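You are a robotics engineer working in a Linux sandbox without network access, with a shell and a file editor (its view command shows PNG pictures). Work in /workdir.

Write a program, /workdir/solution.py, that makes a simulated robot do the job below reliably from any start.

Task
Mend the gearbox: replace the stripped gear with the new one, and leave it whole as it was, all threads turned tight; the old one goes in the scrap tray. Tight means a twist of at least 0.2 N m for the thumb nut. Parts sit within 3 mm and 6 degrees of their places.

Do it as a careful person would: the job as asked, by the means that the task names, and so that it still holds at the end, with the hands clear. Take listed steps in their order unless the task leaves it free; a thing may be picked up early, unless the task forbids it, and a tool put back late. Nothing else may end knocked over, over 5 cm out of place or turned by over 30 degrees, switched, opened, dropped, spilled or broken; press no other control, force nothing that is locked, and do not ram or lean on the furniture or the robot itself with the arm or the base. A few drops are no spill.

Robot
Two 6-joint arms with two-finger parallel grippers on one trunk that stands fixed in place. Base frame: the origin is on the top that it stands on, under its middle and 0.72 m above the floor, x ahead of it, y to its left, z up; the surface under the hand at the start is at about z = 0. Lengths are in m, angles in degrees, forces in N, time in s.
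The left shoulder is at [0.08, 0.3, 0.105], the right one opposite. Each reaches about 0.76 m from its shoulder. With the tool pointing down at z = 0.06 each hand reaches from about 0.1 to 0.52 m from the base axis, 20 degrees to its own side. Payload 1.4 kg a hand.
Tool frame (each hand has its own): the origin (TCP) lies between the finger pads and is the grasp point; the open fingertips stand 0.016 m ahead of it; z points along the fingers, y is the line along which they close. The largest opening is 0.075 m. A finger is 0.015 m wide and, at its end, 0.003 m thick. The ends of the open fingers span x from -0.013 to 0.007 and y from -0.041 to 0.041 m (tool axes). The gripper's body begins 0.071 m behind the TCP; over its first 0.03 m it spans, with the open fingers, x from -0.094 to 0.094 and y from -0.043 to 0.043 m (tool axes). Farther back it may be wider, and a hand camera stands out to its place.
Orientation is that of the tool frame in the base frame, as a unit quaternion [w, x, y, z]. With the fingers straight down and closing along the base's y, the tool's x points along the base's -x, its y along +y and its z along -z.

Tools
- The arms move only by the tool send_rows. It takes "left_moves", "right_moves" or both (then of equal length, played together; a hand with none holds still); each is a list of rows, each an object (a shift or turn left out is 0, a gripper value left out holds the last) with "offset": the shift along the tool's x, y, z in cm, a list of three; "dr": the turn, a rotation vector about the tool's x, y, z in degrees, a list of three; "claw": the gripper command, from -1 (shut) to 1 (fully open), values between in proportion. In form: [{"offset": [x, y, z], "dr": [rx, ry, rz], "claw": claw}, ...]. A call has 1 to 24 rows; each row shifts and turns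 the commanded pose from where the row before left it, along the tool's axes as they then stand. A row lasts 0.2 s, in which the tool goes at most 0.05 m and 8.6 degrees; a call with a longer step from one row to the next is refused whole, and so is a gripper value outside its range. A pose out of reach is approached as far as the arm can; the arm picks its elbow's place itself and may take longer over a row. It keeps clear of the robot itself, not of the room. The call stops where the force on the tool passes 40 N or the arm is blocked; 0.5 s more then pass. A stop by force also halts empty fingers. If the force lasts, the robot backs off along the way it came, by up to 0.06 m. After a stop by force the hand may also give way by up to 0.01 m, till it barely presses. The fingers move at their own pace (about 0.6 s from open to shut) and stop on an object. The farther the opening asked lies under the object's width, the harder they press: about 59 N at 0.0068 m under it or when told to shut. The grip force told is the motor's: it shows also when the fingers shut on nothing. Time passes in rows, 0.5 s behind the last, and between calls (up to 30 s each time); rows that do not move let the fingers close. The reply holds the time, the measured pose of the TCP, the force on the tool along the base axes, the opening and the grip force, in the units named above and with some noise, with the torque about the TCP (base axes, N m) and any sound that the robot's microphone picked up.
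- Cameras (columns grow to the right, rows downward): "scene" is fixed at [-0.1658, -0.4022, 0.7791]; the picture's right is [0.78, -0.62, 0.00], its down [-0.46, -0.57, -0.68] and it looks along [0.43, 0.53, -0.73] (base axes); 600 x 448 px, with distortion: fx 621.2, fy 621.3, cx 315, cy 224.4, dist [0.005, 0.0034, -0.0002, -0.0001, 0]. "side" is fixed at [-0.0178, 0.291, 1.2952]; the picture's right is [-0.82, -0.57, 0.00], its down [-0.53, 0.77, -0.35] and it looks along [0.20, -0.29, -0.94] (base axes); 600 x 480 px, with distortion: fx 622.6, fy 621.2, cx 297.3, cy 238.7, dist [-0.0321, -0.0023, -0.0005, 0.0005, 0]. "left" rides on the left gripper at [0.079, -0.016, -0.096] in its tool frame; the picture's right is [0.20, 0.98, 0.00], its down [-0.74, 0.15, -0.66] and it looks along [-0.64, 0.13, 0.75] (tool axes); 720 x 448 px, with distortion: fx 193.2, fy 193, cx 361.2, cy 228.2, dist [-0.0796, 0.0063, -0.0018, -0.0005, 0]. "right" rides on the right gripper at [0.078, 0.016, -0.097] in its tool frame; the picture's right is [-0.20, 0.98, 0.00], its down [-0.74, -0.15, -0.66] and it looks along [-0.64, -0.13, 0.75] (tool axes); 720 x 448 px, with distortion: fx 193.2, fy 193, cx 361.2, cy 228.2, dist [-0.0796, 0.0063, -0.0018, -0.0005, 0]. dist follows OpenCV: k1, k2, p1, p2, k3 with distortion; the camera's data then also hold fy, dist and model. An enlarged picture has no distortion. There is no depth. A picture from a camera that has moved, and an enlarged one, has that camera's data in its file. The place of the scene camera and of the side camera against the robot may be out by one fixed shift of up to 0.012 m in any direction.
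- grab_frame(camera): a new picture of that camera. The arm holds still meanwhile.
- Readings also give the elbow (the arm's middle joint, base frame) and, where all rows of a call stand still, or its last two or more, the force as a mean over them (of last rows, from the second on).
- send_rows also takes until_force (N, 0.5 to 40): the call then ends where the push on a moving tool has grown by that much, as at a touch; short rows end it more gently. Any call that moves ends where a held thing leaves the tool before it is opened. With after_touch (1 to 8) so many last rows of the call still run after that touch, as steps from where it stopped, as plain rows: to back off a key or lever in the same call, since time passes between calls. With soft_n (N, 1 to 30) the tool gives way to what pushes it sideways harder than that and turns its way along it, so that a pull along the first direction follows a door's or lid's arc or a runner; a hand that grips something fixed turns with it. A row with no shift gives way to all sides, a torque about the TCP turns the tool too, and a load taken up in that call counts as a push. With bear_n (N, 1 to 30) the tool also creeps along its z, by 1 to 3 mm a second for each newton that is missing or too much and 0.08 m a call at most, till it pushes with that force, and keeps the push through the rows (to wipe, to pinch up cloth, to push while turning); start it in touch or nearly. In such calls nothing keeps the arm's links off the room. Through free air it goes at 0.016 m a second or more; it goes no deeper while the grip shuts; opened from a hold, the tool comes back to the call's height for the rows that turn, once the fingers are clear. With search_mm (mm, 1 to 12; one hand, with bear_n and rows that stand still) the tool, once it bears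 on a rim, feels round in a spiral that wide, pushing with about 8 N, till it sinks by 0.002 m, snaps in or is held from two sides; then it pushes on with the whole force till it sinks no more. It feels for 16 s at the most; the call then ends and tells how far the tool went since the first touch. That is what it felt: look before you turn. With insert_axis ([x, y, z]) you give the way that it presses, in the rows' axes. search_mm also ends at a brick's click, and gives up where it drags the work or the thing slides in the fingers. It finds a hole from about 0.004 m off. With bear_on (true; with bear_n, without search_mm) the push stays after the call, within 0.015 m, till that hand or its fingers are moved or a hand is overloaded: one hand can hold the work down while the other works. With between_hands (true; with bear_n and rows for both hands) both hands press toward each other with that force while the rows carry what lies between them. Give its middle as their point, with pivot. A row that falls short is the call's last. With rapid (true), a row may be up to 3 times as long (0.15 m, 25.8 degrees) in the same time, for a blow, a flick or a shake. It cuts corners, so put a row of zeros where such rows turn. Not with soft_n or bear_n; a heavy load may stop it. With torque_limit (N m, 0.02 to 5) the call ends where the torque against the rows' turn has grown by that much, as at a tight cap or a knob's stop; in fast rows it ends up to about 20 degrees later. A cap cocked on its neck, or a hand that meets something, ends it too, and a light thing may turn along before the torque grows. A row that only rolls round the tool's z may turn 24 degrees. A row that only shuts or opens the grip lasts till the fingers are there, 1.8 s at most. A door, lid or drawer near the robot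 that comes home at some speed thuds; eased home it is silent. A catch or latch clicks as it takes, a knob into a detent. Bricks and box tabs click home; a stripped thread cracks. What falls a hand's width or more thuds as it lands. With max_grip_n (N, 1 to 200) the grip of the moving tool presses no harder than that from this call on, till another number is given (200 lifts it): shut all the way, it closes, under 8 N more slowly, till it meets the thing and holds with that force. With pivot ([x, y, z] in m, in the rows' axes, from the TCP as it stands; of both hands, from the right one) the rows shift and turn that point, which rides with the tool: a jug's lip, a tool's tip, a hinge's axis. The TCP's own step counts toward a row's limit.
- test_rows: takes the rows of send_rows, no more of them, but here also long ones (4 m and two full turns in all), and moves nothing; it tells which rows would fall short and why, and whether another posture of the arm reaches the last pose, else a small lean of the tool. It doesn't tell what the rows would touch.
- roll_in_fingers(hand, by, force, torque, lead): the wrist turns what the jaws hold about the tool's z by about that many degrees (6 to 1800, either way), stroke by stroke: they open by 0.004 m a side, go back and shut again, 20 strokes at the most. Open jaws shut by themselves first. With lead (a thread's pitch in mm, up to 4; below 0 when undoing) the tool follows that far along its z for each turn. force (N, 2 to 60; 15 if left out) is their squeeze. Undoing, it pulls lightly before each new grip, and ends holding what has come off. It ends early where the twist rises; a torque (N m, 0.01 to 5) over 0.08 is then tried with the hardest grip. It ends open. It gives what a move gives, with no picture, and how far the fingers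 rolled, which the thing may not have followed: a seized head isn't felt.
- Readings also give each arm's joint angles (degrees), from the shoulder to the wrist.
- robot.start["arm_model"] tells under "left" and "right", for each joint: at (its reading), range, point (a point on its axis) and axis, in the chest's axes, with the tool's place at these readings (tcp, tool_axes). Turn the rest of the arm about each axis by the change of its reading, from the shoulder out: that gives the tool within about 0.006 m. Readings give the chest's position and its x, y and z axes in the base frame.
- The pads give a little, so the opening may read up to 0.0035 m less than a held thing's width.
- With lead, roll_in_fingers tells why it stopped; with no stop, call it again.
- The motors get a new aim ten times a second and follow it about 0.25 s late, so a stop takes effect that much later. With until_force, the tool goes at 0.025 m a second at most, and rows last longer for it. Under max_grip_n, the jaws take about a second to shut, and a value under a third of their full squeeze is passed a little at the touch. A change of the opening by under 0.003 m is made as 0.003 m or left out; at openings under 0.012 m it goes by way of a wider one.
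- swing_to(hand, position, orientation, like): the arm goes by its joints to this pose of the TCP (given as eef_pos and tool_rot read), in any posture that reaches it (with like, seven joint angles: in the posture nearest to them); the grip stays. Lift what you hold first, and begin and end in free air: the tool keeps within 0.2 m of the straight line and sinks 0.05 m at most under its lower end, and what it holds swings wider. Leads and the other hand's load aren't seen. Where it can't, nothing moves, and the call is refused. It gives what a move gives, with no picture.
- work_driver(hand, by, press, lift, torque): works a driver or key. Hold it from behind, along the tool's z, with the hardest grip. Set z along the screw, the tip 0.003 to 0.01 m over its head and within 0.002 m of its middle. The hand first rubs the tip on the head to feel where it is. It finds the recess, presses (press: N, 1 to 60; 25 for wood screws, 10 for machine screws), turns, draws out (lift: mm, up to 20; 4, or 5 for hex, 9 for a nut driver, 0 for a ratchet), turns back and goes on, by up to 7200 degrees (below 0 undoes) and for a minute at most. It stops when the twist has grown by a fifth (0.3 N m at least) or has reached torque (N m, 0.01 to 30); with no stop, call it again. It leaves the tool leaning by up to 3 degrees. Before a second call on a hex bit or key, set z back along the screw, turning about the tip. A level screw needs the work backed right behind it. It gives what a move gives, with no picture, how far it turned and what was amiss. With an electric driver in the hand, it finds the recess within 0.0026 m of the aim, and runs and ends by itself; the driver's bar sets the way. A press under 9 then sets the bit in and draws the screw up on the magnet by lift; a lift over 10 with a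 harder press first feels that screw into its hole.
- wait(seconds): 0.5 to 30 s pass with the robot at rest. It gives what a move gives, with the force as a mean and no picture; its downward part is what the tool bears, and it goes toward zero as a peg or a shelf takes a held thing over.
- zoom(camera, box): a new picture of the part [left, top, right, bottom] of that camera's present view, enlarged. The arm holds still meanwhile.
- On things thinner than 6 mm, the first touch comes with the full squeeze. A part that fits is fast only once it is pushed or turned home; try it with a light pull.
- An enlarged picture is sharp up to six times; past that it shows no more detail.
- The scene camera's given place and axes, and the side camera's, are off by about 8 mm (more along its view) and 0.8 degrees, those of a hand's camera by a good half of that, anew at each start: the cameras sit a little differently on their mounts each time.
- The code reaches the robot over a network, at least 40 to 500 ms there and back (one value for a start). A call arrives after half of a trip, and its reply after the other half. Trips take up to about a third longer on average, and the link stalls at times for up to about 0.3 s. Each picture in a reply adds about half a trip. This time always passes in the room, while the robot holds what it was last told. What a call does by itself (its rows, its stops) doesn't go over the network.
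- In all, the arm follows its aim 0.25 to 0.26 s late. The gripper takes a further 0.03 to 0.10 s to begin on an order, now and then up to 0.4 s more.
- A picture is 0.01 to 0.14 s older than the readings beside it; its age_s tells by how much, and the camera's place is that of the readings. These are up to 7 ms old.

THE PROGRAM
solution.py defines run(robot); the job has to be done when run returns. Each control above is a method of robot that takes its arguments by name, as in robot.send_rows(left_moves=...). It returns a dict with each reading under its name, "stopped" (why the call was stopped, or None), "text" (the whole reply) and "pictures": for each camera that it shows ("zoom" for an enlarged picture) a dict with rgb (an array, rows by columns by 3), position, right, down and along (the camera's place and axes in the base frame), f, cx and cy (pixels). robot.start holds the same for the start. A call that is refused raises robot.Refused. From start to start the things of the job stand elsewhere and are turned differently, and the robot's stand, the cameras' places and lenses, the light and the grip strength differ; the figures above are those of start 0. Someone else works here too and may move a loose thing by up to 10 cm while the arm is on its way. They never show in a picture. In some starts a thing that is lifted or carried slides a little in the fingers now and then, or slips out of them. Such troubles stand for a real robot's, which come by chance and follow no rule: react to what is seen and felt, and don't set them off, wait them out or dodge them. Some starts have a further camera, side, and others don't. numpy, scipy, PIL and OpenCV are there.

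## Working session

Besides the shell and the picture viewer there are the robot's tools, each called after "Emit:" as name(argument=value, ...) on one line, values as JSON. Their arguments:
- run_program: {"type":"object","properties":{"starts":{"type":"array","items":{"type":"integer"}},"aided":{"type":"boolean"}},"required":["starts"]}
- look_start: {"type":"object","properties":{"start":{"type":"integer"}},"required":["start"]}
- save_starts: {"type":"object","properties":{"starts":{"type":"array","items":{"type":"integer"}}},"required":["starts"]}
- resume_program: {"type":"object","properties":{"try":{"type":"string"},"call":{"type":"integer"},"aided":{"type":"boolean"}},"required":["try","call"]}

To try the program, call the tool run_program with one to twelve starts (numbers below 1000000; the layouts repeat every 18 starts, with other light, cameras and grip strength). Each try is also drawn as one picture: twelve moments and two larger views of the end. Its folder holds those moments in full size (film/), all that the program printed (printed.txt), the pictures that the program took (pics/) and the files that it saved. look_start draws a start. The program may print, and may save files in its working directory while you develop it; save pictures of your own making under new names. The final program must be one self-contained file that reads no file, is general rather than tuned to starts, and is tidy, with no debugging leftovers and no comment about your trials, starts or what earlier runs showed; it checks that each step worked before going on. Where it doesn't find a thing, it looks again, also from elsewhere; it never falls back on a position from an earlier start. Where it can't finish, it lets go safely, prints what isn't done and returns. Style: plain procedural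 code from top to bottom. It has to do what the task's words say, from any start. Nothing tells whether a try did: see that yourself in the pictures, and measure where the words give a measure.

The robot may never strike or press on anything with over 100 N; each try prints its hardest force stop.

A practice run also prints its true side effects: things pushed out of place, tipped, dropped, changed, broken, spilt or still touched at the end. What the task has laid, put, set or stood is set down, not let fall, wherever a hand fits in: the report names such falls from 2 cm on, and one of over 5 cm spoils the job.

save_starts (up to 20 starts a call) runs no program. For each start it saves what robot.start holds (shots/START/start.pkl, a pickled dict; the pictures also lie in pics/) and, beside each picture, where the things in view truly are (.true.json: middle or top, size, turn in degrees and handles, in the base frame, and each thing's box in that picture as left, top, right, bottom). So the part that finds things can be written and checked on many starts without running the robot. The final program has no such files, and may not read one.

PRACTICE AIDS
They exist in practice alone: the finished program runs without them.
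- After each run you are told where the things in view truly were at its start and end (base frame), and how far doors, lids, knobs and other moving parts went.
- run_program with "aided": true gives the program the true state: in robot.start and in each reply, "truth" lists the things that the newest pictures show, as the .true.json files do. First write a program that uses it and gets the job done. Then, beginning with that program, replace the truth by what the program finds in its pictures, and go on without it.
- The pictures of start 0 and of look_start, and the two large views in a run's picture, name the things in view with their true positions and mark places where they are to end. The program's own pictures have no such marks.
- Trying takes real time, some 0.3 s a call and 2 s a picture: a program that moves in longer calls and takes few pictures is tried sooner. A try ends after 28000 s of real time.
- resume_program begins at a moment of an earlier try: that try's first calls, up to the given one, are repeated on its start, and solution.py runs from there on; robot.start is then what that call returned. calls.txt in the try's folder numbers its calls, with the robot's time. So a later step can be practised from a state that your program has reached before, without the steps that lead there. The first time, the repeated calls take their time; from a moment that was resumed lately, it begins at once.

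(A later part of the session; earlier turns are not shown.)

```bash
cd /workdir; cat src/d_vision.py
```

```text
# ---------------------------------------------------------------- fitting shapes to pictures
# A body is a shape with its pose in the camera's frame.

def camera_pose(pic):
    axes = np.array([pic['right'], pic['down'], pic['along']]).T
    return pose(Rotation.from_matrix(axes).as_matrix(), pic['position'])


def project(pic, points):
    depth = np.maximum(points[..., 2], 1e-3)
    x, y = points[..., 0] / depth, points[..., 1] / depth
    if 'dist' in pic:
        k1, k2, p1, p2 = pic['dist'][:4]
        r = np.minimum(x * x + y * y, 9.)
        k = 1 + k1 * r + k2 * r * r
        x, y = x * k + 2 * p1 * x * y + p2 * (r + 2 * x * x), y * k + p1 * (r + 2 * y * y) + 2 * p2 * x * y
    return np.stack([pic['cx'] + pic['f'] * x, pic['cy'] + pic.get('fy', pic['f']) * y], -1)


def in_picture(pic, points, pixels):
    height, width = pic['rgb'].shape[:2]
    return (points[..., 2] > .02) & (pixels > 3).all(-1) & (pixels < [width - 4, height - 4]).all(-1)


def edges_of(shape, eye):
    points, directions = [np.zeros((0, 3))], [np.zeros((0, 3))]
    for feature in shape:
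        if 'points' in feature:
            points.append(feature['points'])
            directions.append(feature['directions'])
        elif 'flank' in feature:
            r, z0, z1, x = feature['flank']
            away = eye[:2] - [x, 0]
            spread = np.arccos(min(1, r / np.linalg.norm(away)))
            z = np.linspace(z0, z1, 2 + int((z1 - z0) / .0012))
            for angle in np.arctan2(away[1], away[0]) + np.array([-spread, spread]):
                points.append(np.c_[0 * z + x + r * np.cos(angle), 0 * z + r * np.sin(angle), z])
                directions.append(np.tile([0, 0, 1.], (len(z), 1)))
    return np.vstack(points), np.vstack(directions)


def hidden(points, bodies):
    covered = np.zeros(len(points), bool)
    for shape, T in bodies:
        back = inv(T)
        local = apply(back, points)
        for planes in (feature['planes'] for feature in shape if 'planes' in feature):
            start = local @ planes[:, :3].T + planes[:, 3]
            slope = planes[:, :3] @ back[:3, 3] + planes[:, 3] - start
            cross = -start / np.where(np.abs(slope) < 1e-12, 1e-12, slope)
            enter = np.maximum(np.where(slope < 0, cross, 0).max(1), 0)
            covered |= enter < np.minimum(np.where(slope >= 0, cross, 1).min(1), 1)
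    return covered


def seen_edges(pic, shape, T, others):
    """Visible edge points in the shape's frame, their pixels and their normals in the picture."""
    local, directions = edges_of(shape, inv(T)[:3, 3])
    points = apply(T, local)
    pixels = project(pic, points)
    keep = in_picture(pic, points, pixels)
    keep[keep] = ~hidden(points[keep], [(shape, T)] + others)
    along = project(pic, apply(T, local[keep] + 1e-4 * directions[keep])) - pixels[keep]
    along /= np.linalg.norm(along, axis=1, keepdims=True) + 1e-12
    return local[keep], pixels[keep], np.c_[-along[:, 1], along[:, 0]]


def sample(image, pixels):
    pixels = pixels.astype(np.float32)
    return cv2.remap(image, pixels[..., 0], pixels[..., 1], cv2.INTER_LINEAR, borderMode=cv2.BORDER_REPLICATE)


def tones(pic):
    if 'tones' not in pic:
        pic['tones'] = cv2.GaussianBlur(np.sqrt(pic['rgb'].astype(np.float32) + 12), (0, 0), .7)
    return pic['tones']


def edge_marks(pic, pixels, normals, reach):
    """Where each normal crosses an edge of the picture, and how clear that edge is."""
    steps = np.arange(-reach - 2., reach + 3)
    across = pixels[:, None] + normals[:, None] * steps[:, None]
    along = np.c_[normals[:, 1], -normals[:, 0]][:, None]
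    profile = sum(sample(tones(pic), across + k * along) for k in (-1.2, 0, 1.2)) / 3
    slope = np.linalg.norm(profile[:, 2:] - profile[:, :-2], axis=2) / 2
    a, b, c = slope[:, :-2], slope[:, 1:-1], slope[:, 2:]
    peak = (b > a) & (b >= c)
    at = steps[2:-2] + np.where(peak, .5 * (a - c) / np.minimum(a - 2 * b + c, -1e-9), 0)
    return at, np.where(peak, b ** 2 / (b ** 2 + .35 ** 2), 0)


def fit_edges(pic, shape, T, others, expected, spread, reaches):
    """Pulls the shape onto the picture's edges; spread is how far it may be from the expected pose."""
    prior = np.diag(1 / np.asarray(spread, float) ** 2)
    for reach in reaches:
        local, pixels, normals = seen_edges(pic, shape, T, others)
        if len(local) < 12:
            return {'T': T, 'info': np.zeros((6, 6)), 'share': 0., 'good': 0., 'score': -1.}
        at, clear = edge_marks(pic, pixels, normals, reach)
        J = np.stack([((project(pic, apply(T @ twist(v), local)) - pixels) * normals).sum(1) / 1e-5
                      for v in np.eye(6) * 1e-5], 1)
        gone = untwist(inv(expected) @ T)
        step = np.zeros(6)
        for width in np.geomspace(reach / 2, max(.7, reach / 6), 6):
            votes = clear * np.exp(-.5 * ((at - (J @ step)[:, None]) / width) ** 2)
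            total = votes.sum(1)
            weight = total / (total + .25) / (4 * width ** 2)
            info = J.T @ (J * weight[:, None])
            pull = J.T @ (weight * (votes * at).sum(1) / (total + 1e-9))
            step = np.linalg.solve(info + prior, pull - prior @ gone)
        T = T @ twist(step)
    good = (clear * np.exp(-.5 * (at - (J @ step)[:, None]) ** 2)).max(1)
    gone = untwist(inv(expected) @ T)
    return {'T': T, 'info': info, 'share': good.mean(), 'good': good.sum(),
            'score': good.sum() / (len(good) + 10) - .003 * gone @ prior @ gone}


def slide_to_match(pic, shape, T, others, span):
    """Moves the shape across the view, by up to span pixels, to where the edges run as it has them."""
    local, pixels, normals = seen_edges(pic, shape, T, others)
    if len(local) < 12:
        return T
    if 'grain' not in pic:
        half = cv2.resize(tones(pic), None, fx=.5, fy=.5, interpolation=cv2.INTER_AREA)
        gx, gy = cv2.Sobel(half, cv2.CV_32F, 1, 0) / 8, cv2.Sobel(half, cv2.CV_32F, 0, 1) / 8
        grain = np.dstack([(gx * gx - gy * gy).sum(2), 2 * (gx * gy).sum(2)])
        pic['grain'] = cv2.GaussianBlur(grain / ((gx * gx + gy * gy).sum(2) + .16)[..., None], (0, 0), .8)
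    n = max(2, int(span / 2))
    grain = np.pad(pic['grain'], ((n, n), (n, n), (0, 0)))
    wanted = np.c_[normals[:, 0] ** 2 - normals[:, 1] ** 2, 2 * normals.prod(1)].astype(np.float32)
    score = sum(grain[y:y + 2 * n + 1, x:x + 2 * n + 1] @ k
                for (x, y), k in zip(np.round(pixels / 2 - .25).astype(int), wanted))
    y, x = np.unravel_index(score.argmax(), score.shape)
    depth = np.median(apply(T, local)[:, 2])
    return shift(*(2 * np.array([x - n, y - n]) * depth / pic['f'])) @ T


def find_shape(pic, shape, guesses, others, spread, span):
    """The best fit from several guesses; span is how far off they may be, in m."""
    fits = []
    for guess in guesses:
        pixels = min(150, span * pic['f'] / max(.08, guess[2, 3]))
        for T in (guess, slide_to_match(pic, shape, guess, others, pixels)):
            fits.append(fit_edges(pic, shape, T, others, guess, spread, (9, 5, 3)))
    return max(fits, key=lambda fit: fit['score'])
```

```bash
cd /workdir; cat src/e_arm.py
```

```text
# ---------------------------------------------------------------- what the program knows
# The world is a dict. Its filter holds, for each arm, the lasting and the passing error of the six
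# joint readings, and then the gearbox's x, y and yaw.

LASTING = np.array([1.5, 1.5, 2., 2., 2., 2.]) * DEG
PASSING = np.array([.15, .15, .2, .4, .4, .4]) * DEG
FRICTION = np.array([.3, .55, .55, .38, .45, .48]) * DEG
STIFFNESS = np.array([80., 80, 80, 10, 10, 10])


class Unfinished(Exception):
    """A step could not be done."""


def read_pose(reply, hand):
    w, x, y, z = reply[hand + '_tool_rot']
    return pose(Rotation.from_quat([x, y, z, w]).as_matrix(), reply[hand + '_eef_pos'])


def new_world(robot):
    world = {'robot': robot, 'arms': {}, 'parts': {}, 'state': np.zeros(27), 'tray': None, 'map': None,
             'doubt': np.diag(np.r_[LASTING, PASSING, LASTING, PASSING, .05, .05, .3] ** 2)}
    chest = np.array(robot.start['chest position'])
    for index, hand in enumerate(HANDS):
        model = robot.start['arm_model'][hand]
        axis = np.array(model['axis'])[JOINTS]
        tool = Rotation.from_matrix(np.array(model['tool_axes']).T).as_matrix()
        pic = robot.start['pictures'][hand]
        world['arms'][hand] = {
            'hand': hand, 'slot': 12 * index, 'side': 1 - 2 * index,
            'at': np.radians(model['at'])[JOINTS], 'range': np.radians(model['range'])[JOINTS],
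            'point': np.array(model['point'])[JOINTS] + chest, 'tool': pose(tool, model['tcp'] + chest),
            'axis': axis / np.linalg.norm(axis, axis=1, keepdims=True),
            'mount': inv(read_pose(robot.start, hand)) @ camera_pose(pic), 'lens': pic,
            'offset': np.zeros(6), 'bias': np.zeros(6), 'lead': np.zeros(6), 'holds': None, 'synced': False}
    take_readings(world, robot.start)
    for arm in world['arms'].values():
        arm['sent'] = arm['q'].copy()
    return world


def take_readings(world, reply):
    for hand, arm in world['arms'].items():
        q = np.radians(reply[hand + '_joint angles'])[JOINTS]
        T, J = forward(arm, q[None])
        weight = 1 / np.array([1e-4] * 3 + [1.5e-3] * 3)
        A, error = J[0] * weight[:, None], pose_errors(read_pose(reply, hand)[None], T)[0] * weight
        arm['q'] = q + np.linalg.solve(A.T @ A + np.eye(6) / 6e-4 ** 2, A.T @ error)
        arm['opening'] = reply[hand + '_opening']
        arm['force'], arm['torque'] = np.array(reply[hand + '_contact_force']), np.array(reply[hand + '_torque'])


def tool_pose(arm):
    """Where the tool truly is."""
    return tool_at(arm, arm['q'] + arm['offset'])


def aim_of(arm):
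    """Where the tool would truly be if the joints had no friction."""
    return tool_at(arm, arm['sent'] + arm['bias'] + arm['offset'])


def box_pose(world):
    return shift(*world['state'][24:26], 0, world['state'][26])


def set_state(world, state, doubt):
    world['state'], world['doubt'] = state, doubt
    for arm in world['arms'].values():
        arm['offset'] = state[arm['slot']:arm['slot'] + 6] + state[arm['slot'] + 6:arm['slot'] + 12]


def let_drift(world, arm, travel):
    """The errors of the readings change as the joints travel."""
    keep, noise = np.ones(27), np.zeros(27)
    slot = arm['slot']
    keep[slot + 6:slot + 12] = np.exp(-(travel + .1 * travel.max()) / (6 * DEG))
    noise[slot + 6:slot + 12] = PASSING ** 2 * (1 - keep[slot + 6:slot + 12] ** 2)
    noise[slot:slot + 6] = (.2 * DEG) ** 2 * travel
    set_state(world, world['state'] * keep, world['doubt'] * np.outer(keep, keep) + np.diag(noise))


def box_may_have_moved(world, distance):
    world['doubt'][24:, 24:] += np.diag([distance, distance, 8 * distance]) ** 2


def learn_from_box(world, arm, q, fit):
    """Updates the filter with the gearbox's pose as the arm's camera saw it from joint readings q."""
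    def expected(state):
        slot = arm['slot']
        camera = tool_at(arm, q + state[slot:slot + 6] + state[slot + 6:slot + 12]) @ arm['mount']
        return untwist(inv(fit['T']) @ inv(camera) @ shift(*state[24:26], 0, state[26]))

    noise = np.linalg.inv(fit['info'] + np.eye(6)) * 2 + np.diag([1e-4] * 3 + [1e-3] * 3) ** 2
    start, state = world['state'], world['state']
    for _ in range(2):
        error = expected(state)
        H = np.stack([(expected(state + v) - error) / 1e-5 for v in np.eye(27) * 1e-5], 1)
        surprise = -error - H @ (start - state)
        if surprise @ np.linalg.solve(H @ world['doubt'] @ H.T + noise, surprise) > 40:
            box_may_have_moved(world, np.linalg.norm(surprise[:3]) + .1 * abs(surprise[5]))
        gain = world['doubt'] @ H.T @ np.linalg.inv(H @ world['doubt'] @ H.T + noise)
        state = start + gain @ surprise
    doubt = world['doubt'] - gain @ H @ world['doubt']
    set_state(world, state, (doubt + doubt.T) / 2)


# ---------------------------------------------------------------- moving

def call(world, name, **arguments):
    reply = getattr(world['robot'], name)(**arguments)
    take_readings(world, reply)
    return reply


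def lost_aim(arm):
    arm['sent'], arm['lead'], arm['synced'] = arm['q'].copy(), np.zeros(6), False


def sync(world, arm):
    """Rows only add to the commanded pose; this states it outright where it may have drifted."""
    if arm['synced']:
        return
    arm['sent'], arm['lead'] = np.clip(arm['sent'], *(arm['range'] + [DEG / 2, -DEG / 2]).T), np.zeros(6)
    T = tool_at(arm, arm['sent'])
    x, y, z, w = Rotation.from_matrix(T[:3, :3]).as_quat().tolist()
    try:
        call(world, 'swing_to', hand=arm['hand'], position=T[:3, 3].tolist(), orientation=[w, x, y, z],
             like=np.degrees(np.insert(arm['sent'], 2, 0)).tolist())
    except world['robot'].Refused:
        return
    arm['synced'] = True


def play(world, arm, route, claw=None, lead=True, **options):
    """Sends a route of joint commands as rows; tells whether it was stopped on the way.

    With lead, each joint's command runs ahead by what its friction takes."""
    route = np.vstack([arm['sent'], route])
    steps = np.diff(route, axis=0)
    most = np.array([.04, 7.6 * DEG]) * (3 if options.get('rapid') else 1)
    ahead = arm['lead']
    fine = [route[0] + ahead]
    for q, step in zip(route, steps):
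        ahead = np.clip(ahead + 3 * step, -FRICTION, FRICTION) * lead
        start, end = fine[-1], np.clip(q + step + ahead, *(arm['range'] + [DEG / 4, -DEG / 4]).T)
        move = untwist(inv(tool_at(arm, start)) @ tool_at(arm, end))
        count = 1 + int(max(np.linalg.norm(move.reshape(2, 3), axis=1) / most) / 1.1)
        fine += [start + (end - start) * (k + 1) / count for k in range(count)]
    poses = forward(arm, np.array(fine))[0]
    moves = [untwist(inv(a) @ b) for a, b in zip(poses, poses[1:])]
    rows = [{'offset': (100 * move[:3]).round(5).tolist(), 'dr': (move[3:] / DEG).round(5).tolist()} for move in moves]
    if claw is not None:
        rows[0]['claw'] = claw
    let_drift(world, arm, np.maximum(np.ptp(route, axis=0) - 2 * DEG, np.abs(steps.sum(0))))
    for first in range(0, len(rows), 24):
        reply = call(world, 'send_rows', **{arm['hand'] + '_moves': rows[first:first + 24]}, **options)
        if reply['stopped']:
            lost_aim(arm)
            return True
    arm['sent'], arm['lead'] = route[-1], fine[-1] - route[-1]
    return False


def commands_for(arm, q):
    return np.clip(q - arm['offset'] - arm['bias'], arm['range'][:, 0] + DEG / 2, arm['range'][:, 1] - DEG / 2)


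def route_through(arm, goals, pace):
    """Joint commands for straight lines through true tool poses, at pace m/s."""
    q, start, route = arm['sent'] + arm['bias'] + arm['offset'], aim_of(arm), []
    for goal in goals:
        end = inverse(arm, [goal], margin=DEG / 2)[0][0]
        length = np.linalg.norm(goal[:3, 3] - start[:3, 3])
        count = 1 + int(max(length / (.2 * pace), np.abs(end - q).max() / (7 * DEG)))
        share = np.arange(1, count + 1)[:, None] / count
        between = q + (end - q) * share
        poses = forward(arm, between)[0]
        poses[:, :3, 3] = start[:3, 3] + (goal[:3, 3] - start[:3, 3]) * share
        away = poses[:-1, :2, 3] - arm['point'][0, :2]
        poses[:-1, :2, 3] += away * np.maximum(0, .15 / np.linalg.norm(away, axis=1, keepdims=True) - 1)
        route.append(commands_for(arm, inverse(arm, poses, between, DEG / 2)[0]))
        q, start = end, goal
    return np.vstack(route)


def glide(world, arm, *goals, pace=.15, claw=None, **options):
    sync(world, arm)
    return play(world, arm, route_through(arm, goals, pace), claw, **options)


def go(world, arm, *goals, pace=.15, claw=None):
    """A glide through free air."""
    if glide(world, arm, *goals, pace=pace, claw=claw):
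        raise Unfinished('the %s hand met something' % arm['hand'])
    arm['bias'] += .25 * np.clip(arm['q'] - arm['sent'] - arm['bias'], -.6 * DEG, .6 * DEG)


def quiver(size, count):
    """A fading tremor of the joints, which works their friction off."""
    return size * np.array([(1 - k / count) * (-1) ** k for k in range(count + 1)])[:, None] * [.7, 1, -1, 1, 1, 1]


def settle(world, arm, goal, size=1.5 * DEG, count=14):
    sync(world, arm)
    route = route_through(arm, [goal], .1)
    if play(world, arm, np.vstack([route, route[-1] + quiver(size, count)]), lead=False):
        raise Unfinished('the %s hand met something' % arm['hand'])
    arm['bias'] += .6 * np.clip(arm['q'] - arm['sent'] - arm['bias'], -DEG, DEG)


def pushing(arm, goals, force):
    """Joint commands that push down with this force when the tool is held at these poses."""
    q = inverse(arm, goals, arm['q'] + arm['offset'], DEG / 2)[0]
    return commands_for(arm, q - np.reshape(force, (-1, 1)) * forward(arm, q)[1][:, 2] / STIFFNESS)


def claw_for(opening):
    return float(np.clip(2 * opening / .075 - 1, -1, 1))


def set_jaws(world, arm, opening, **options):
    call(world, 'send_rows', **{arm['hand'] + '_moves': [{'claw': claw_for(opening)}]}, **options)


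# ---------------------------------------------------------------- looking with a hand camera

def zoom_on(world, arm, points):
    """An enlarged picture of points that are given in the tool's frame."""
    lens = arm['lens']
    height, width = lens['rgb'].shape[:2]
    pixels = np.clip(project(lens, apply(inv(arm['mount']), points)), [110, 4], [width - 110, height - 4])
    low, high = pixels.min(0), pixels.max(0)
    size = np.array([1, height / width]) * np.clip(max((high - low) * [1, width / height]) + 16, width / 6, width)
    corner = np.clip((low + high - size) / 2, 0, [width, height] - size)
    box = np.r_[corner, corner + size].round().astype(int).tolist()
    pic = world['robot'].zoom(camera=arm['hand'], box=box)['pictures']['zoom']
    pic['q'] = arm['q'].copy()
    return pic


def hand_body(arm):
    return hand_shape(arm['opening'], 1.2), inv(arm['mount'])


def locate_camera(world, arm):
    """Finds the camera's true place in the tool's frame from the fingers at two openings."""
    given = inv(arm['mount'])
    for _ in range(3):
        information, pull = np.diag(1 / np.array([.004] * 3 + [.005] * 3) ** 2), np.zeros(6)
        fits = []
        for opening in (.03, .075):
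            set_jaws(world, arm, opening)
            shape = finger_shape(arm['opening'])
            pic = zoom_on(world, arm, edges_of(shape, None)[0])
            guesses = [fit['T'] for fit in fits] + [given]
            fits.append(find_shape(pic, shape, guesses, [], [.005] * 3 + [.006] * 3, .012))
            information = information + fits[-1]['info']
            pull = pull + fits[-1]['info'] @ untwist(inv(given) @ fits[-1]['T'])
        if min(fit['share'] for fit in fits) > .55:
            arm['mount'] = inv(given @ twist(np.linalg.solve(information, pull)))
            return
        glide(world, arm, shift(-.02, 0, .01) @ aim_of(arm) @ shift(yaw=-.3 * arm['side']))
    raise Unfinished('the %s camera does not show its fingers' % arm['hand'])


def box_shape(world, skip=()):
    shape = list(BASE)
    for name, part in world['parts'].items():
        if part['where'] == 'box' and name not in skip:
            shape += seated(KINDS[name]['body'], raised(KINDS[name]['seat'], part['rise']))
    return shape


def part_pose(world, name):
    part = world['parts'][name]
    return raised(box_pose(world) @ KINDS[name]['seat'], part['rise']) if part['where'] == 'box' else part['T']


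def bodies_around(world, arm, skip=()):
    """What may hide things from the arm's camera."""
    to_camera = inv(tool_pose(arm) @ arm['mount'])
    bodies = [hand_body(arm)]
    if 'gearbox' not in skip:
        bodies.append((box_shape(world, skip), to_camera @ box_pose(world)))
    for name, part in world['parts'].items():
        if name not in skip and part['where'] == 'table':
            bodies.append((KINDS[name]['body'], to_camera @ part['T']))
        elif name not in skip and name == arm['holds']:
            bodies.append((KINDS[name]['body'], inv(arm['mount']) @ part['in hand']))
    return bodies


def look_at_box(world, arm, span=.008, without=()):
    """Refines where the gearbox is against the hand; tells whether it is seen there."""
    shape = box_shape(world, without)
    pic = zoom_on(world, arm, apply(inv(tool_pose(arm)) @ box_pose(world), skin_of(shape)))
    to_camera = inv(tool_pose(arm) @ arm['mount'])
    guess = to_camera @ box_pose(world)
    others = bodies_around(world, arm, ['gearbox'])
    others += [(KINDS[name]['body'], to_camera @ part_pose(world, name)) for name in without]
    fit = find_shape(pic, shape, [guess], others, [span] * 3 + [4 * span] * 3, span)
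    if fit['share'] < .55:
        guesses = [guess @ shift(yaw=angle * DEG) for angle in (0, -4, 4, -8, 8)]
        fit = max(fit, find_shape(pic, shape, guesses, others, [.02] * 3 + [.1] * 3, .03), key=lambda f: f['good'])
    if fit['share'] < .45 or fit['good'] < 80:
        return False
    learn_from_box(world, arm, arm['q'], fit)
    return True


def fit_part(pic, name, guess, others, spread, span):
    """Fits a part, trying the turns at which its teeth, lobes or flats may stand."""
    kind = KINDS[name]
    turns = [0, -.25, .25, .5] if kind['detail'] else [0]
    guesses = [guess @ shift(yaw=k * kind['period']) for k in turns]
    return find_shape(pic, kind['body'] + kind['detail'], guesses, others, spread, span)


def look_in_hand(world, arm):
    """Refines how the held part sits in the fingers; tells whether it is seen there."""
    name = arm['holds']
    part, kind = world['parts'][name], KINDS[name]
    pic = zoom_on(world, arm, apply(part['in hand'], skin_of(kind['body'])))
    guess = inv(arm['mount']) @ part['in hand']
    fit = fit_part(pic, name, guess, [hand_body(arm)], [.002] * 3 + [2 * DEG] * 2 + [.3], .003)
    if fit['share'] < .4:
        return False
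    part['in hand'] = arm['mount'] @ fit['T']
    return True


def look_at_part(world, arm, name, span=.008):
    """Refines where a part stands on the table; tells whether it is seen there."""
    part, kind = world['parts'][name], KINDS[name]
    camera = tool_pose(arm) @ arm['mount']
    skin = skin_of(kind['body'])
    pic = zoom_on(world, arm, apply(inv(tool_pose(arm)) @ part['T'], skin + span * np.sign(skin) * [1, 1, 0]))
    spread = [span, span, .002, DEG, DEG, .3 if name != 'cover' else .05]
    fit = fit_part(pic, name, inv(camera) @ part['T'], bodies_around(world, arm, [name]), spread, span)
    if fit['share'] < .4:
        return False
    T = camera @ fit['T']
    part['T'] = shift(*T[:3, 3], yaw_of(T))
    return True


def look_at_seat(world, arm, name):
    """Measures how high a part stands over its seat; tells whether it is seen there."""
    part, kind = world['parts'][name], KINDS[name]
    if not look_at_box(world, arm, without=[name]):
        return False
    skin = skin_of(kind['body'])
    pic = zoom_on(world, arm, apply(inv(tool_pose(arm)) @ part_pose(world, name), skin + .004 * np.sign(skin)))
    seat = inv(tool_pose(arm) @ arm['mount']) @ box_pose(world) @ kind['seat']
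    others = bodies_around(world, arm, [name])
    spread = [.0005, .0005, .004, DEG / 2, DEG / 2, .3 if kind['detail'] else .01]
    fits = [fit_part(pic, name, seat @ shift(z=part['rise'] + z), others, spread, .001) for z in (0, -.003, .003, .007)]
    fit = max(fits, key=lambda fit: fit['score'])
    if fit['share'] < .45:
        return False
    part['rise'] = (inv(seat) @ fit['T'])[2, 3]
    say('rise', name, part['rise'] * 1000, fit['share'])
    return True
```

```bash
cd /workdir; cat src/f_plan.py src/g_work.py
```

```text
# ---------------------------------------------------------------- planning

FIXTURES = np.vstack([circle(r * MM, z, x) + [0, y, 0]
                      for x, y, r, top in ((0, 0, 50, .06), (0, 0, 30, .4), (.06, .3, 55, .16), (.06, -.3, 55, .16))
                      for z in np.arange(0, top + .01, .02)])


def obstacles(world, skip=()):
    """Points on everything that the hand has to keep clear of."""
    points = [FIXTURES, apply(box_pose(world), skin_of(BASE))]
    for name, part in world['parts'].items():
        if name not in skip and part['where'] in ('box', 'table'):
            points.append(apply(part_pose(world, name), skin_of(KINDS[name]['body'])))
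    if world['tray'] is not None:
        points.append(apply(world['tray'], frame(75, 55, 30, step=8.)['points']))
    if world['map'] is not None:
        points.append(world['map']['obstacles'])
    return np.vstack(points)


def clearance(T, hand, points):
    """How far the hand, with its camera, is at least from the points."""
    local = apply(inv(T), points[np.linalg.norm(points[:, :2] - T[:2, 3], axis=1) < .16])
    if not len(local):
        return .1
    gaps = [(local @ feature['planes'][:, :3].T + feature['planes'][:, 3]).max(1).min() for feature in hand]
    return min(gaps + [np.linalg.norm(local - [.09, 0, -.107], axis=1).min() - .04])


def grasp_pose(name, yaw, pitch):
    """The tool's pose in the part's frame."""
    lift = .004 * abs(np.sin(pitch))
    return pointing_down(0, 0, KINDS[name]['tip'] + .004 + lift, yaw, pitch) @ shift(-.001 * (name[:3] != 'nut'), 0, -.012)


def grasp_costs(arm, name, T, grasps, lift, points):
    """The cost of holding the part at T, and up to lift above it, with each grasp."""
    poses = T @ np.array(grasps)
    cost = np.zeros(len(grasps))
    for height in (0, lift):
        q, error = inverse(arm, raised(poses, height), margin=DEG)
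        q = q - arm['offset']
        spare = np.minimum(q - arm['range'][:, 0], arm['range'][:, 1] - q).min(1) / DEG
        cost += np.maximum(0, 6 - spare) ** 2 / 8 + 3 * np.linalg.norm(error[:, 3:], axis=1) / DEG
        cost += 1e3 * (np.linalg.norm(error[:, :3], axis=1) > .001) + np.maximum(0, 35 - q[:, 2] / DEG) / 4
    hand = hand_shape(KINDS[name]['width'] + .016)
    for i in np.flatnonzero(cost < 30):
        gap = clearance(poses[i], hand, points) / MM
        cost[i] += np.clip(8 - gap, 0, None) ** 2 / 12 + 1e3 * (gap < 0)
    return cost + 5 * np.linalg.norm(T[:2, 3] - arm['point'][0, :2])


def plan_move(world, name, start, goal, hands=HANDS):
    """The best way to carry a part from start to goal, as (cost, arm, grasp, goal turned as need be)."""
    kind = KINDS[name]
    yaws = np.arange(0, 360, 180 if name == 'cover' else 10) * DEG
    period = 10 * DEG if kind['free'] or goal[2, 3] < .01 and name != 'cover' else kind['period']
    points = obstacles(world, [name])
    best = (np.inf, None, None, None)
    for arm in (world['arms'][hand] for hand in hands):
        if max(np.linalg.norm(T[:2, 3] - arm['point'][0, :2]) for T in (start, goal)) > .56:
            continue
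        for pitch in np.array([0] if name[:3] == 'nut' else [0, 6, -6, 12, -12, 20]) * DEG:
            if abs(pitch) / DEG / 3 > best[0] - 3:
                continue
            grasps = [grasp_pose(name, yaw, pitch) for yaw in yaws]
            costs = []
            for T in (start, goal):
                in_box = T[2, 3] > .01
                lift = kind['entry'] - kind['seat'][2, 3] + .012 if in_box else .03
                costs.append(grasp_costs(arm, name, T, grasps, lift, points))
                if in_box and name != 'cover':
                    costs[-1] += 1.5 * np.cos(yaws + yaw_of(T) - world['state'][26]) ** 2
            for i, j in np.ndindex(len(yaws), len(yaws)):
                spin = wrap(yaws[j] - yaws[i])
                cost = costs[0][i] + costs[1][j] + abs(pitch) / DEG / 3 + .3 * abs(spin)
                if cost < best[0] and abs(wrap(spin, period)) < DEG:
                    best = (cost, arm, grasps[i], goal @ shift(yaw=spin))
    return best


def carry_height(world, arm, goal):
    """The height at which the tool, and what it holds, passes over everything on the way to goal."""
    start, name = tool_pose(arm), arm['holds']
    below, reach = .016, .06
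    if name:
        below = max(below, world['parts'][name]['in hand'][2, 3] + .1 * KINDS[name]['radius'])
        reach = max(reach, KINDS[name]['radius'] + .025)
    points = obstacles(world)[len(FIXTURES):]
    way = goal[:2, 3] - start[:2, 3]
    along = np.clip((points[:, :2] - start[:2, 3]) @ way / (way @ way + 1e-9), 0, 1)
    beside = np.linalg.norm(points[:, :2] - start[:2, 3] - along[:, None] * way, axis=1)
    return np.max(points[:, 2] - .9 * np.maximum(0, beside - reach), initial=.01) + below + .018


def travel(world, arm, goal, claw=None):
    """Up, across and down to the goal."""
    arm['synced'] = False
    sync(world, arm)
    start = aim_of(arm)
    top = carry_height(world, arm, goal)
    stops = [raised(T, top - T[2, 3]) for T in (start, goal) if T[2, 3] < top - .003]
    go(world, arm, *stops, goal, claw=claw)


def rest_pose(arm):
    return pointing_down(.2, .4 * arm['side'], .15, .5 * arm['side'])


def take_turn(world, arm):
    """Gets the other arm out of the way."""
    for other in world['arms'].values():
        if other is not arm and np.linalg.norm(aim_of(other)[:3, 3] - rest_pose(other)[:3, 3]) > .03:
            travel(world, other, rest_pose(other))


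# ---------------------------------------------------------------- taking a part and setting it down

PITCH = .001
THREAD = .006


class Missing(Exception):
    """A part is not where it was thought to be."""


def sight(world, arm, name):
    seen = look_at_box(world, arm) if world['parts'][name]['where'] == 'box' else look_at_part(world, arm, name)
    if not seen:
        raise Missing(name)


def reach_for(world, arm, name, grasp):
    """Brings the open fingers round the part."""
    kind = KINDS[name]
    above = kind['height'] - kind['tip'] + .012
    travel(world, arm, raised(part_pose(world, name) @ grasp, above), claw_for(kind['width'] + .018))
    for height, tolerance in ((above, .003), (0, .0015)):
        if height == 0:
            go(world, arm, part_pose(world, name) @ grasp, pace=.05)
        for _ in range(4):
            sight(world, arm, name)
            goal = raised(part_pose(world, name) @ grasp, height)
            miss = np.linalg.norm(goal[:3, 3] - tool_pose(arm)[:3, 3])
            say('reach', name, height, untwist(inv(goal) @ tool_pose(arm)) * UNIT)
            if miss > tolerance:
                go(world, arm, goal, pace=.05)
            if miss < 2 * tolerance:
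                break


def grip(world, arm, name):
    """Shuts the fingers; tells whether they hold something as wide as the part."""
    set_jaws(world, arm, 0)
    return abs(arm['opening'] + .001 - KINDS[name]['width']) < .003


def now_held(world, arm, name):
    part = world['parts'][name]
    part['in hand'] = inv(tool_pose(arm)) @ part_pose(world, name)
    part['where'], arm['holds'] = 'hand', name


def over_nut(world, name, yaw):
    foot = raised(box_pose(world) @ KINDS[name]['seat'], world['parts'][name]['rise'])[:3, 3]
    return pointing_down(*foot, yaw) @ shift(-.001, 0, -KINDS[name]['tip'] - .016)


def stroke_of(world, arm, name):
    """The widest span of tool turns over which the arm can work the nut."""
    away = (box_pose(world) @ KINDS[name]['seat'])[:2, 3] - arm['point'][0, :2]
    yaws = np.arctan2(away[1], away[0]) + np.arange(-130, 131, 4) * DEG
    poses = np.array([pointing_down(*(box_pose(world) @ KINDS[name]['seat'])[:2, 3], .094, yaw) for yaw in yaws])
    q, error = inverse(arm, poses, margin=2 * DEG)
    hand, points = hand_shape(.036), obstacles(world, [name])
    fine = (np.linalg.norm(error[:, :3], axis=1) < .0005) & (np.linalg.norm(error[:, 3:], axis=1) < .5 * DEG)
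    fine &= np.array([clearance(T, hand, points) > .001 for T in poses])
    ends = np.flatnonzero(np.diff(np.r_[0, fine, 0])).reshape(-1, 2)
    return max(((yaws[a], yaws[b - 1]) for a, b in ends), key=np.ptp, default=(0, 0))


def swing_round(world, arm, name, start, end, climb=0., force=0., step=7 * DEG, **options):
    """Turns the tool about the nut's axis."""
    sync(world, arm)
    shares = np.linspace(0, 1, 2 + int(abs(end - start) / step))
    goals = [raised(over_nut(world, name, start + (end - start) * share), climb * share) for share in shares]
    q = inverse(arm, goals, margin=DEG / 2)[0]
    return play(world, arm, commands_for(arm, q - force * forward(arm, q)[1][:, 2] / STIFFNESS), **options)


def tool_yaw(arm, near):
    return near + wrap(yaw_of(tool_pose(arm) @ inv(pointing_down(0, 0, 0))) - near)


def regrip_nut(world, arm, name, yaw):
    """Opens, swings round to yaw and takes the nut anew."""
    set_jaws(world, arm, .038)
    away = tool_pose(arm)[:2, 3] - arm['point'][0, :2]
    swing_round(world, arm, name, tool_yaw(arm, np.arctan2(away[1], away[0])), yaw, step=21 * DEG, rapid=True)
    box_may_have_moved(world, .001)
    if not look_at_seat(world, arm, name):
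        raise Missing(name)
    say('regrip', untwist(inv(over_nut(world, name, yaw)) @ tool_pose(arm)) * UNIT)
    if np.linalg.norm(over_nut(world, name, yaw)[:3, 3] - tool_pose(arm)[:3, 3]) > .0015:
        go(world, arm, over_nut(world, name, yaw), pace=.05)
    if not grip(world, arm, name):
        raise Missing(name)


def unscrew(world, arm, name):
    """Turns the nut up its thread, and ends holding it free."""
    part = world['parts'][name]
    low, high = stroke_of(world, arm, name)
    say('stroke', low / DEG, high / DEG)
    climb = PITCH * (high - low) / (2 * np.pi)
    for _ in range(int(2.5 * THREAD / climb)):
        regrip_nut(world, arm, name, low)
        swing_round(world, arm, name, low, high, climb)
        part['rise'] = min(THREAD, part.get('rise', 0) + climb)
        if part['rise'] > THREAD - .0004:
            before = tool_pose(arm)
            now_held(world, arm, name)
            glide(world, arm, raised(aim_of(arm), .005), pace=.03)
            say('pull', (tool_pose(arm)[2, 3] - before[2, 3]) * 1000, arm['force'])
            if tool_pose(arm)[2, 3] - before[2, 3] > .0025:
                return
            part['where'], arm['holds'] = 'box', None
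            glide(world, arm, over_nut(world, name, high), pace=.03)
    raise Unfinished('the %s does not come off' % name)


def take(world, arm, name, grasp):
    part, kind = world['parts'][name], KINDS[name]
    in_box = part['where'] == 'box'
    reach_for(world, arm, name, grasp)
    if in_box and name.startswith('nut'):
        unscrew(world, arm, name)
    elif grip(world, arm, name):
        now_held(world, arm, name)
    else:
        raise Missing(name)
    foot = (tool_pose(arm) @ part['in hand'])[2, 3]
    top = raised(aim_of(arm), (kind['entry'] + .01 if in_box else .025) - foot)
    glide(world, arm, top, pace=.04)
    say('lifted', untwist(inv(top) @ tool_pose(arm)) * UNIT, arm['force'], arm['opening'])
    if in_box:
        box_may_have_moved(world, .001)
        look_at_box(world, arm)
    if not look_in_hand(world, arm):
        say('NOT SEEN IN HAND')


def set_down(world, arm, goal):
    """Lowers the held part until it stands, and lets go of it."""
    name = arm['holds']
    part, kind = world['parts'][name], KINDS[name]
    T = goal @ inv(part['in hand'])
    travel(world, arm, raised(T, .012))
    for depth in (.004, .008, .012, .016):
        glide(world, arm, raised(T, -depth), pace=.025)
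        say('down', depth, (tool_pose(arm)[2, 3] - T[2, 3]) * 1000, arm['force'])
        if tool_pose(arm)[2, 3] - (T[2, 3] - depth) > .003:
            break
    T = tool_pose(arm)
    glide(world, arm, T, pace=.05)
    stands = T @ part['in hand']
    part['where'], part['T'], arm['holds'] = 'table', shift(*stands[:3, 3], yaw_of(stands)), None
    set_jaws(world, arm, kind['width'] + .018)
    go(world, arm, raised(T, kind['height'] - kind['tip'] + .015), pace=.08)
    if not look_at_part(world, arm, name):
        say('NOT SEEN ON TABLE')
```

```bash
cd /workdir; cat src/h_fit.py; cat dev/debug.py; cat build.sh tr.sh; cat lay.py; cat show.py
```

```text
# ---------------------------------------------------------------- fitting a part into the gearbox

def over_seat(world, arm, spin, height):
    """The tool pose that holds the part this high over its seat, turned by spin."""
    name = arm['holds']
    return box_pose(world) @ KINDS[name]['seat'] @ shift(z=height, yaw=spin) @ inv(world['parts'][name]['in hand'])


def off_seat(world, arm):
    """The held part's pose against its seat."""
    name = arm['holds']
    return inv(box_pose(world) @ KINDS[name]['seat']) @ tool_pose(arm) @ world['parts'][name]['in hand']


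def line_up(world, arm, spin, height):
    """Holds the part squarely over its seat."""
    for attempt in range(5):
        if not look_at_box(world, arm):
            raise Missing('gearbox')
        if attempt == 0 and not look_in_hand(world, arm):
            raise Missing(arm['holds'])
        miss = untwist(shift(yaw=-spin) @ off_seat(world, arm))
        say('line up', arm['holds'], miss * UNIT)
        if np.linalg.norm(miss[:2]) < .0008 and np.linalg.norm(miss[3:]) < 1.2 * DEG:
            return
        settle(world, arm, over_seat(world, arm, spin, height))


def bear_down(world, arm, spins, force, tremor=0.):
    """Pushes the held part down where it is, while turning it through these spins."""
    sync(world, arm)
    height = off_seat(world, arm)[2, 3]
    route = pushing(arm, [over_seat(world, arm, spin, height) for spin in spins], force)
    if tremor:
        route = route + quiver(tremor, len(route) - 1)
    play(world, arm, route, lead=not tremor)
    say('bear', np.max(force), untwist(off_seat(world, arm)) * UNIT, arm['force'])
    return off_seat(world, arm)[2, 3]


def lower_to(world, arm, spin, end):
    """Lowers the held part step by step; gives the height over its seat at which it stopped."""
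    while True:
        aim = max(end, off_seat(world, arm)[2, 3] - .011)
        glide(world, arm, over_seat(world, arm, spin, aim), pace=.02)
        height = off_seat(world, arm)[2, 3]
        say('lower', aim * 1000, untwist(shift(yaw=-spin) @ off_seat(world, arm)) * UNIT, arm['force'])
        if aim == end or height - aim > .004:
            return height


def feel_for_mesh(world, arm, spin, swing):
    """Lifts the part off what it rests on, sets it down turned by swing and turns it back under a light push."""
    height = off_seat(world, arm)[2, 3]
    glide(world, arm, over_seat(world, arm, spin, height + .003), over_seat(world, arm, spin + swing, height + .003),
          over_seat(world, arm, spin + swing, height - .004), pace=.025)
    bear_down(world, arm, spin + swing * np.linspace(1, 0, 10), 4., .3 * DEG)


def slide_on(world, arm, spin, end=0., stiff=.0015):
    """Brings the held part over its pin or into its hole, and down to within stiff of the height end."""
    kind = KINDS[arm['holds']]
    entry = kind['entry'] - kind['seat'][2, 3]
    travel(world, arm, over_seat(world, arm, spin, entry + .008))
    for _ in range(4):
        line_up(world, arm, spin, entry + .005)
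        height = lower_to(world, arm, spin, end - .003)
        for swing in np.array([7, -14, 22, -11, 7, 7, 7, 7]) * DEG:
            if height < end + stiff or height > entry - .002:
                break
            feel_for_mesh(world, arm, spin, swing)
            height = lower_to(world, arm, spin, max(end - .003, height - .006))
        if height < end + stiff:
            return height
        glide(world, arm, over_seat(world, arm, spin, entry + .006), pace=.03)
    raise Unfinished('the %s does not go on' % arm['holds'])


def let_go(world, arm):
    name = arm['holds']
    part, kind = world['parts'][name], KINDS[name]
    glide(world, arm, tool_pose(arm), pace=.05)
    part['where'], part['rise'], arm['holds'] = 'box', 0., None
    set_jaws(world, arm, kind['width'] + .016)
    go(world, arm, raised(aim_of(arm), kind['height'] - kind['tip'] + .012), pace=.06)


def screw_down(world, arm, name):
    """Runs the nut down its thread in long strokes, then tightens it in short ones that feel the twist."""
    part = world['parts'][name]
    low, high = stroke_of(world, arm, name)
    say('stroke', low / DEG, high / DEG)
    idle, twists, yaw = [.07], [], low
    for _ in range(70):
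        if yaw - low < 16 * DEG:
            regrip_nut(world, arm, name, high)
            yaw, box_yaw = high, world['state'][26]
        free = 2 * np.pi * (part['rise'] - .0006) / PITCH
        snug = bool(twists) and max(twists[-2:]) > .1
        step = min(yaw - low, max(free, 3 * DEG if snug else 14 * DEG))
        sink = PITCH * step / (2 * np.pi)
        stopped = False
        if step > 15 * DEG:
            swing_round(world, arm, name, yaw, yaw - DEG, force=3.)
            stopped = swing_round(world, arm, name, yaw - DEG, yaw - step, -sink, 3., torque_limit=.3)
            idle += [] if stopped else [arm['torque'][2]]
        else:
            swing_round(world, arm, name, yaw, yaw - step, -sink, 3.)
            twists.append(arm['torque'][2] - np.median(idle))
        say('turned', step / DEG, (tool_yaw(arm, yaw - step) - yaw + step) / DEG, arm['torque'][2], stopped, twists[-1:])
        part['rise'] -= sink
        yaw = low if stopped else yaw - step
        if snug and step < 4 * DEG:
            box_may_have_moved(world, .002)
            dragged = not look_at_box(world, arm) or abs(wrap(world['state'][26] - box_yaw)) > 2.5 * DEG
            if np.mean(twists[-2:]) > (.26 if dragged else .38) or len(twists) > 7 and np.median(twists[-8:]) > .28:
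                return
            if dragged:
                break
    raise Unfinished('the %s is not tight' % name)


def shaft_turn(world, arm):
    """The turn at which the output shaft's flats stand."""
    shaft = box_pose(world) @ shift(X_RED * MM)
    pic = zoom_on(world, arm, apply(inv(tool_pose(arm)) @ shaft, np.vstack([circle(.015, .07), circle(.015, .1)])))
    guess = inv(tool_pose(arm) @ arm['mount']) @ shaft
    shape = SHAFT_HEX + [drum(5.4, 75, 92)]
    fit = find_shape(pic, shape, [guess @ shift(yaw=k * 10 * DEG) for k in range(6)],
                     bodies_around(world, arm, ['gearbox']), [.001] * 3 + [.002] * 2 + [.3], .001)
    return yaw_of(inv(guess) @ fit['T'])


# ======== development hooks
import pickle, time, os
from PIL import Image
np.set_printoptions(precision=2, suppress=True, linewidth=200)
UNIT = np.array([1000] * 3 + [1 / DEG] * 3)
DBG = {'n': 0, 'log': [], 'time': 0, 'pics': 0, 'text': ''}


def say(*a):
    with open('trace.txt', 'a') as f:
        print('[%d %.0fs]' % (DBG['n'], DBG['time']), *a, file=f)


def spy(robot, first=0):
    DBG['n'] = first

    class Spy:
        Refused = robot.Refused
        start = robot.start

        def __getattr__(self, name):
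            def method(**k):
                DBG['n'] += 1
                try:
                    r = getattr(robot, name)(**k)
                except robot.Refused as e:
                    say('REFUSED', name, e)
                    raise
                DBG['time'] = r.get('time', DBG['time'])
                DBG['text'] = r['text']
                extra = [l for l in r['text'].split('\n') if not l.startswith((' ', 'time', 'left_', 'right_', 'chest', 'taken', 'left joints', 'right joints'))]
                if r['stopped'] or extra:
                    say(name, (r['stopped'] or '')[:110], '|'.join(extra)[:300])
                for p in r.get('pictures', {}).values():
                    p['n'] = DBG['n']
                    p['file'] = 'p%04d.png' % DBG['n']
                    Image.fromarray(p['rgb']).save(p['file'], compress_level=1)
                DBG['log'].append({'n': DBG['n'], 'call': name, 'args': k, 'reply': {a: b for a, b in r.items() if a not in ('pictures', 'text')}})
                return r
            return method
    return Spy()


def lean(pic):
    return {k: v for k, v in pic.items() if k not in ('rgb', 'tones', 'grain', 'classes')}


_find_shape = find_shape


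def find_shape(pic, shape, guesses, others, spread, span):
    import sys
    fit = _find_shape(pic, shape, guesses, others, spread, span)
    f = sys._getframe(1)
    who = f.f_code.co_name
    if who == 'fit_part':
        who = f.f_back.f_code.co_name + ':' + f.f_locals['name']
    w = DBG.get('world')
    if 'n' in pic:
        say('  fit', who, 'p%d' % pic['n'], 'share %.2f good %d' % (fit['share'], fit['good']), untwist(inv(guesses[0]) @ fit['T']) * UNIT)
        DBG['log'].append({'n': DBG['n'], 'fit': who, 'shape': [f for f in shape], 'pic': lean(pic), 'T': fit['T'], 'guess': guesses[0], 'share': fit['share'], 'info': fit['info'],
                           'inbox': [n for n, p in w['parts'].items() if p['where'] == 'box'] if w else [],
                           'arms': {h: {k: (v.copy() if hasattr(v, 'copy') else v) for k, v in a.items() if k in ('q', 'offset', 'mount', 'opening', 'holds', 'sent')} for h, a in w['arms'].items()} if w else {},
                           'inhand': {n: p['in hand'].copy() for n, p in w['parts'].items() if p['where'] == 'hand'} if w else {},
                           'box': box_pose(w) if w else None})
    return fit


def checkpoint(world, tag=''):
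    say('CHECKPOINT', tag)
    pickle.dump({k: v for k, v in world.items() if k != 'robot'}, open('ck%d.pkl' % DBG['n'], 'wb'))


def restore(robot, folder, n):
    world = pickle.load(open('/workdir/runs/%s/ck%d.pkl' % (folder, n), 'rb'))
    world['robot'] = spy(robot, n)
    DBG['world'] = world
    for a in world['arms'].values(): a.setdefault('lead', np.zeros(6))
    return world


def snap(world, point, half=.07, camera='scene'):
    p = world['first'][camera]
    c = apply(inv(camera_pose(p)), point)
    u = project(p, c)
    h = half * p['f'] / c[2]
    world['robot'].zoom(camera=camera, box=[int(u[0] - h), int(u[1] - h * .75), int(u[0] + h), int(u[1] + h * .75)])
    say('  snap', camera)


def dump():
    pickle.dump(DBG['log'], open('log.pkl', 'wb'))
#!/bin/bash
# build.sh [dev files...]
cd /workdir; cat src/*.py "$@" > solution.py; python3 -m py_compile solution.py
#!/bin/bash
# tr.sh [run prefix] : trace without the noise
R=$(ls -d /workdir/runs/${1}* | tail -1); echo $R; grep -v -e 'CHECKPOINT $' -e 'zoom ' -e '^\[[0-9 s]*\] send_rows *$' $R/trace.txt | cut -c1-${2:-170}
import json,glob,pickle,numpy as np
def truth(s):
    th={}
    for f in glob.glob(f'/workdir/shots/{s%18}/pics/*.true.json'):
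        for t in json.load(open(f))['things']:
            if 'centre' in t: th[t['name']]=t
            elif t['name'] not in th: th[t['name']]=dict(t,centre=t['top'])
    return th
if __name__=='__main__':
  import matplotlib; 
"""show.py run n... : overlays of logged fits (with the current models)"""
import sys,glob,pickle
exec(''.join(open(f).read() for f in sorted(glob.glob('/workdir/src/*.py'))))
from PIL import Image
np.set_printoptions(precision=2,suppress=True,linewidth=200)
UNIT=np.array([1000]*3+[1/DEG]*3)
def rundir(r): return glob.glob('/workdir/runs/%s*'%r)[0]
def fits(r):
    d=rundir(r); out=[]
    for e in pickle.load(open(d+'/log.pkl','rb')):
        if 'fit' in e: e['dir']=d; out.append(e)
    return out
def getpic(e):
    p=dict(e['pic']); p['rgb']=np.array(Image.open(e['dir']+'/'+p['file'])); return p
def shape_of(e):
    if 'shape' in e: return e['shape']
    if ':' in e['fit']:
        k=KINDS[e['fit'].split(':')[1]]; return k['body']+k['detail']
    s=list(BASE)
    for n in e['inbox']: s+=seated(KINDS[n]['body'],KINDS[n]['seat'])
    return s
def overlay(pic,items,others=[],k=1,gamma=1):
    im=cv2.resize(pic['rgb'],None,fx=k,fy=k,interpolation=cv2.INTER_CUBIC).copy()
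    im=(255*(im/255.)**gamma).astype(np.uint8)
    for (shape,T),c in zip(items,[(255,0,255),(0,255,255),(255,255,0),(0,255,0)]*3):
        for u in seen_edges(pic,shape,T,others)[1]: cv2.circle(im,tuple(np.round(((u+.5)*k-.5)*16).astype(int).tolist()),14,c,-1,cv2.LINE_AA,4)
    return im
def sheet(ims,cols,fn='/workdir/v/m.png',scale=1):
    W=max(i.shape[1] for i in ims);H=max(i.shape[0] for i in ims); rows=(len(ims)+cols-1)//cols
    M=np.zeros((H*rows,W*cols,3),np.uint8)
    for k,i in enumerate(ims): M[(k//cols)*H:(k//cols)*H+i.shape[0],(k%cols)*W:(k%cols)*W+i.shape[1]]=i
    if scale!=1: M=cv2.resize(M,None,fx=scale,fy=scale,interpolation=cv2.INTER_AREA)
    Image.fromarray(M).save(fn)
def rectify(pic,T,mode,x,half,lo,hi,k=10,z=0,grid=5):
    """T part->camera. mode 'side': plane through axis facing the camera; 'top': plane z"""
    eye=inv(T)[:3,3]; a=np.arctan2(eye[1],eye[0]-x*MM); s=np.array([-np.sin(a),np.cos(a),0])
    U,V=np.meshgrid((np.arange(2*half*k)+.5)/k-half,hi-(np.arange((hi-lo)*k)+.5)/k)
    P=(np.array([x,0,0])+U[...,None]*s+V[...,None]*np.array([0,0,1.])) if mode=='side' else np.dstack([U+x,V,0*U+z])
    uv=project(pic,apply(T,P*MM)).astype(np.float32)
    im=cv2.remap(pic['rgb'],uv[...,0],uv[...,1],cv2.INTER_CUBIC)
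    im=(255*(im/255.)**.65).astype(np.uint8); g=im.copy()
    for v in range(int(np.ceil(lo/grid))*grid,hi,grid):
        cv2.line(g,(0,(hi-v)*k),(2*half*k,(hi-v)*k),(0,255,255),1); cv2.putText(im,str(v),(0,(hi-v)*k-1),0,.4,(255,0,255),1);cv2.putText(g,str(v),(0,(hi-v)*k-1),0,.4,(255,0,255),1)
    for u in range(-(half//grid)*grid,half,grid):
        cv2.line(g,((u+half)*k,0),((u+half)*k,(hi-lo)*k),(0,255,255) if u else (255,0,0),1)
    return cv2.addWeighted(im,.75,g,.25,0)
if __name__=='__main__':
    F=fits(sys.argv[1]); ims=[]
    for n in sys.argv[2:]:
        es=[e for e in F if e['pic']['n']==int(n)]
        if es:
            last={e['fit']:e for e in es}
            ims.append(overlay(getpic(es[0]),[(shape_of(e),e['T']) for e in last.values()],gamma=.8))
        else: ims.append(np.array(Image.open(rundir(sys.argv[1])+'/p%04d.png'%int(n))))
        cv2.putText(ims[-1],n,(3,14),0,.5,(255,255,255),1)
    sheet(ims,2 if len(ims)>1 else 1)
```

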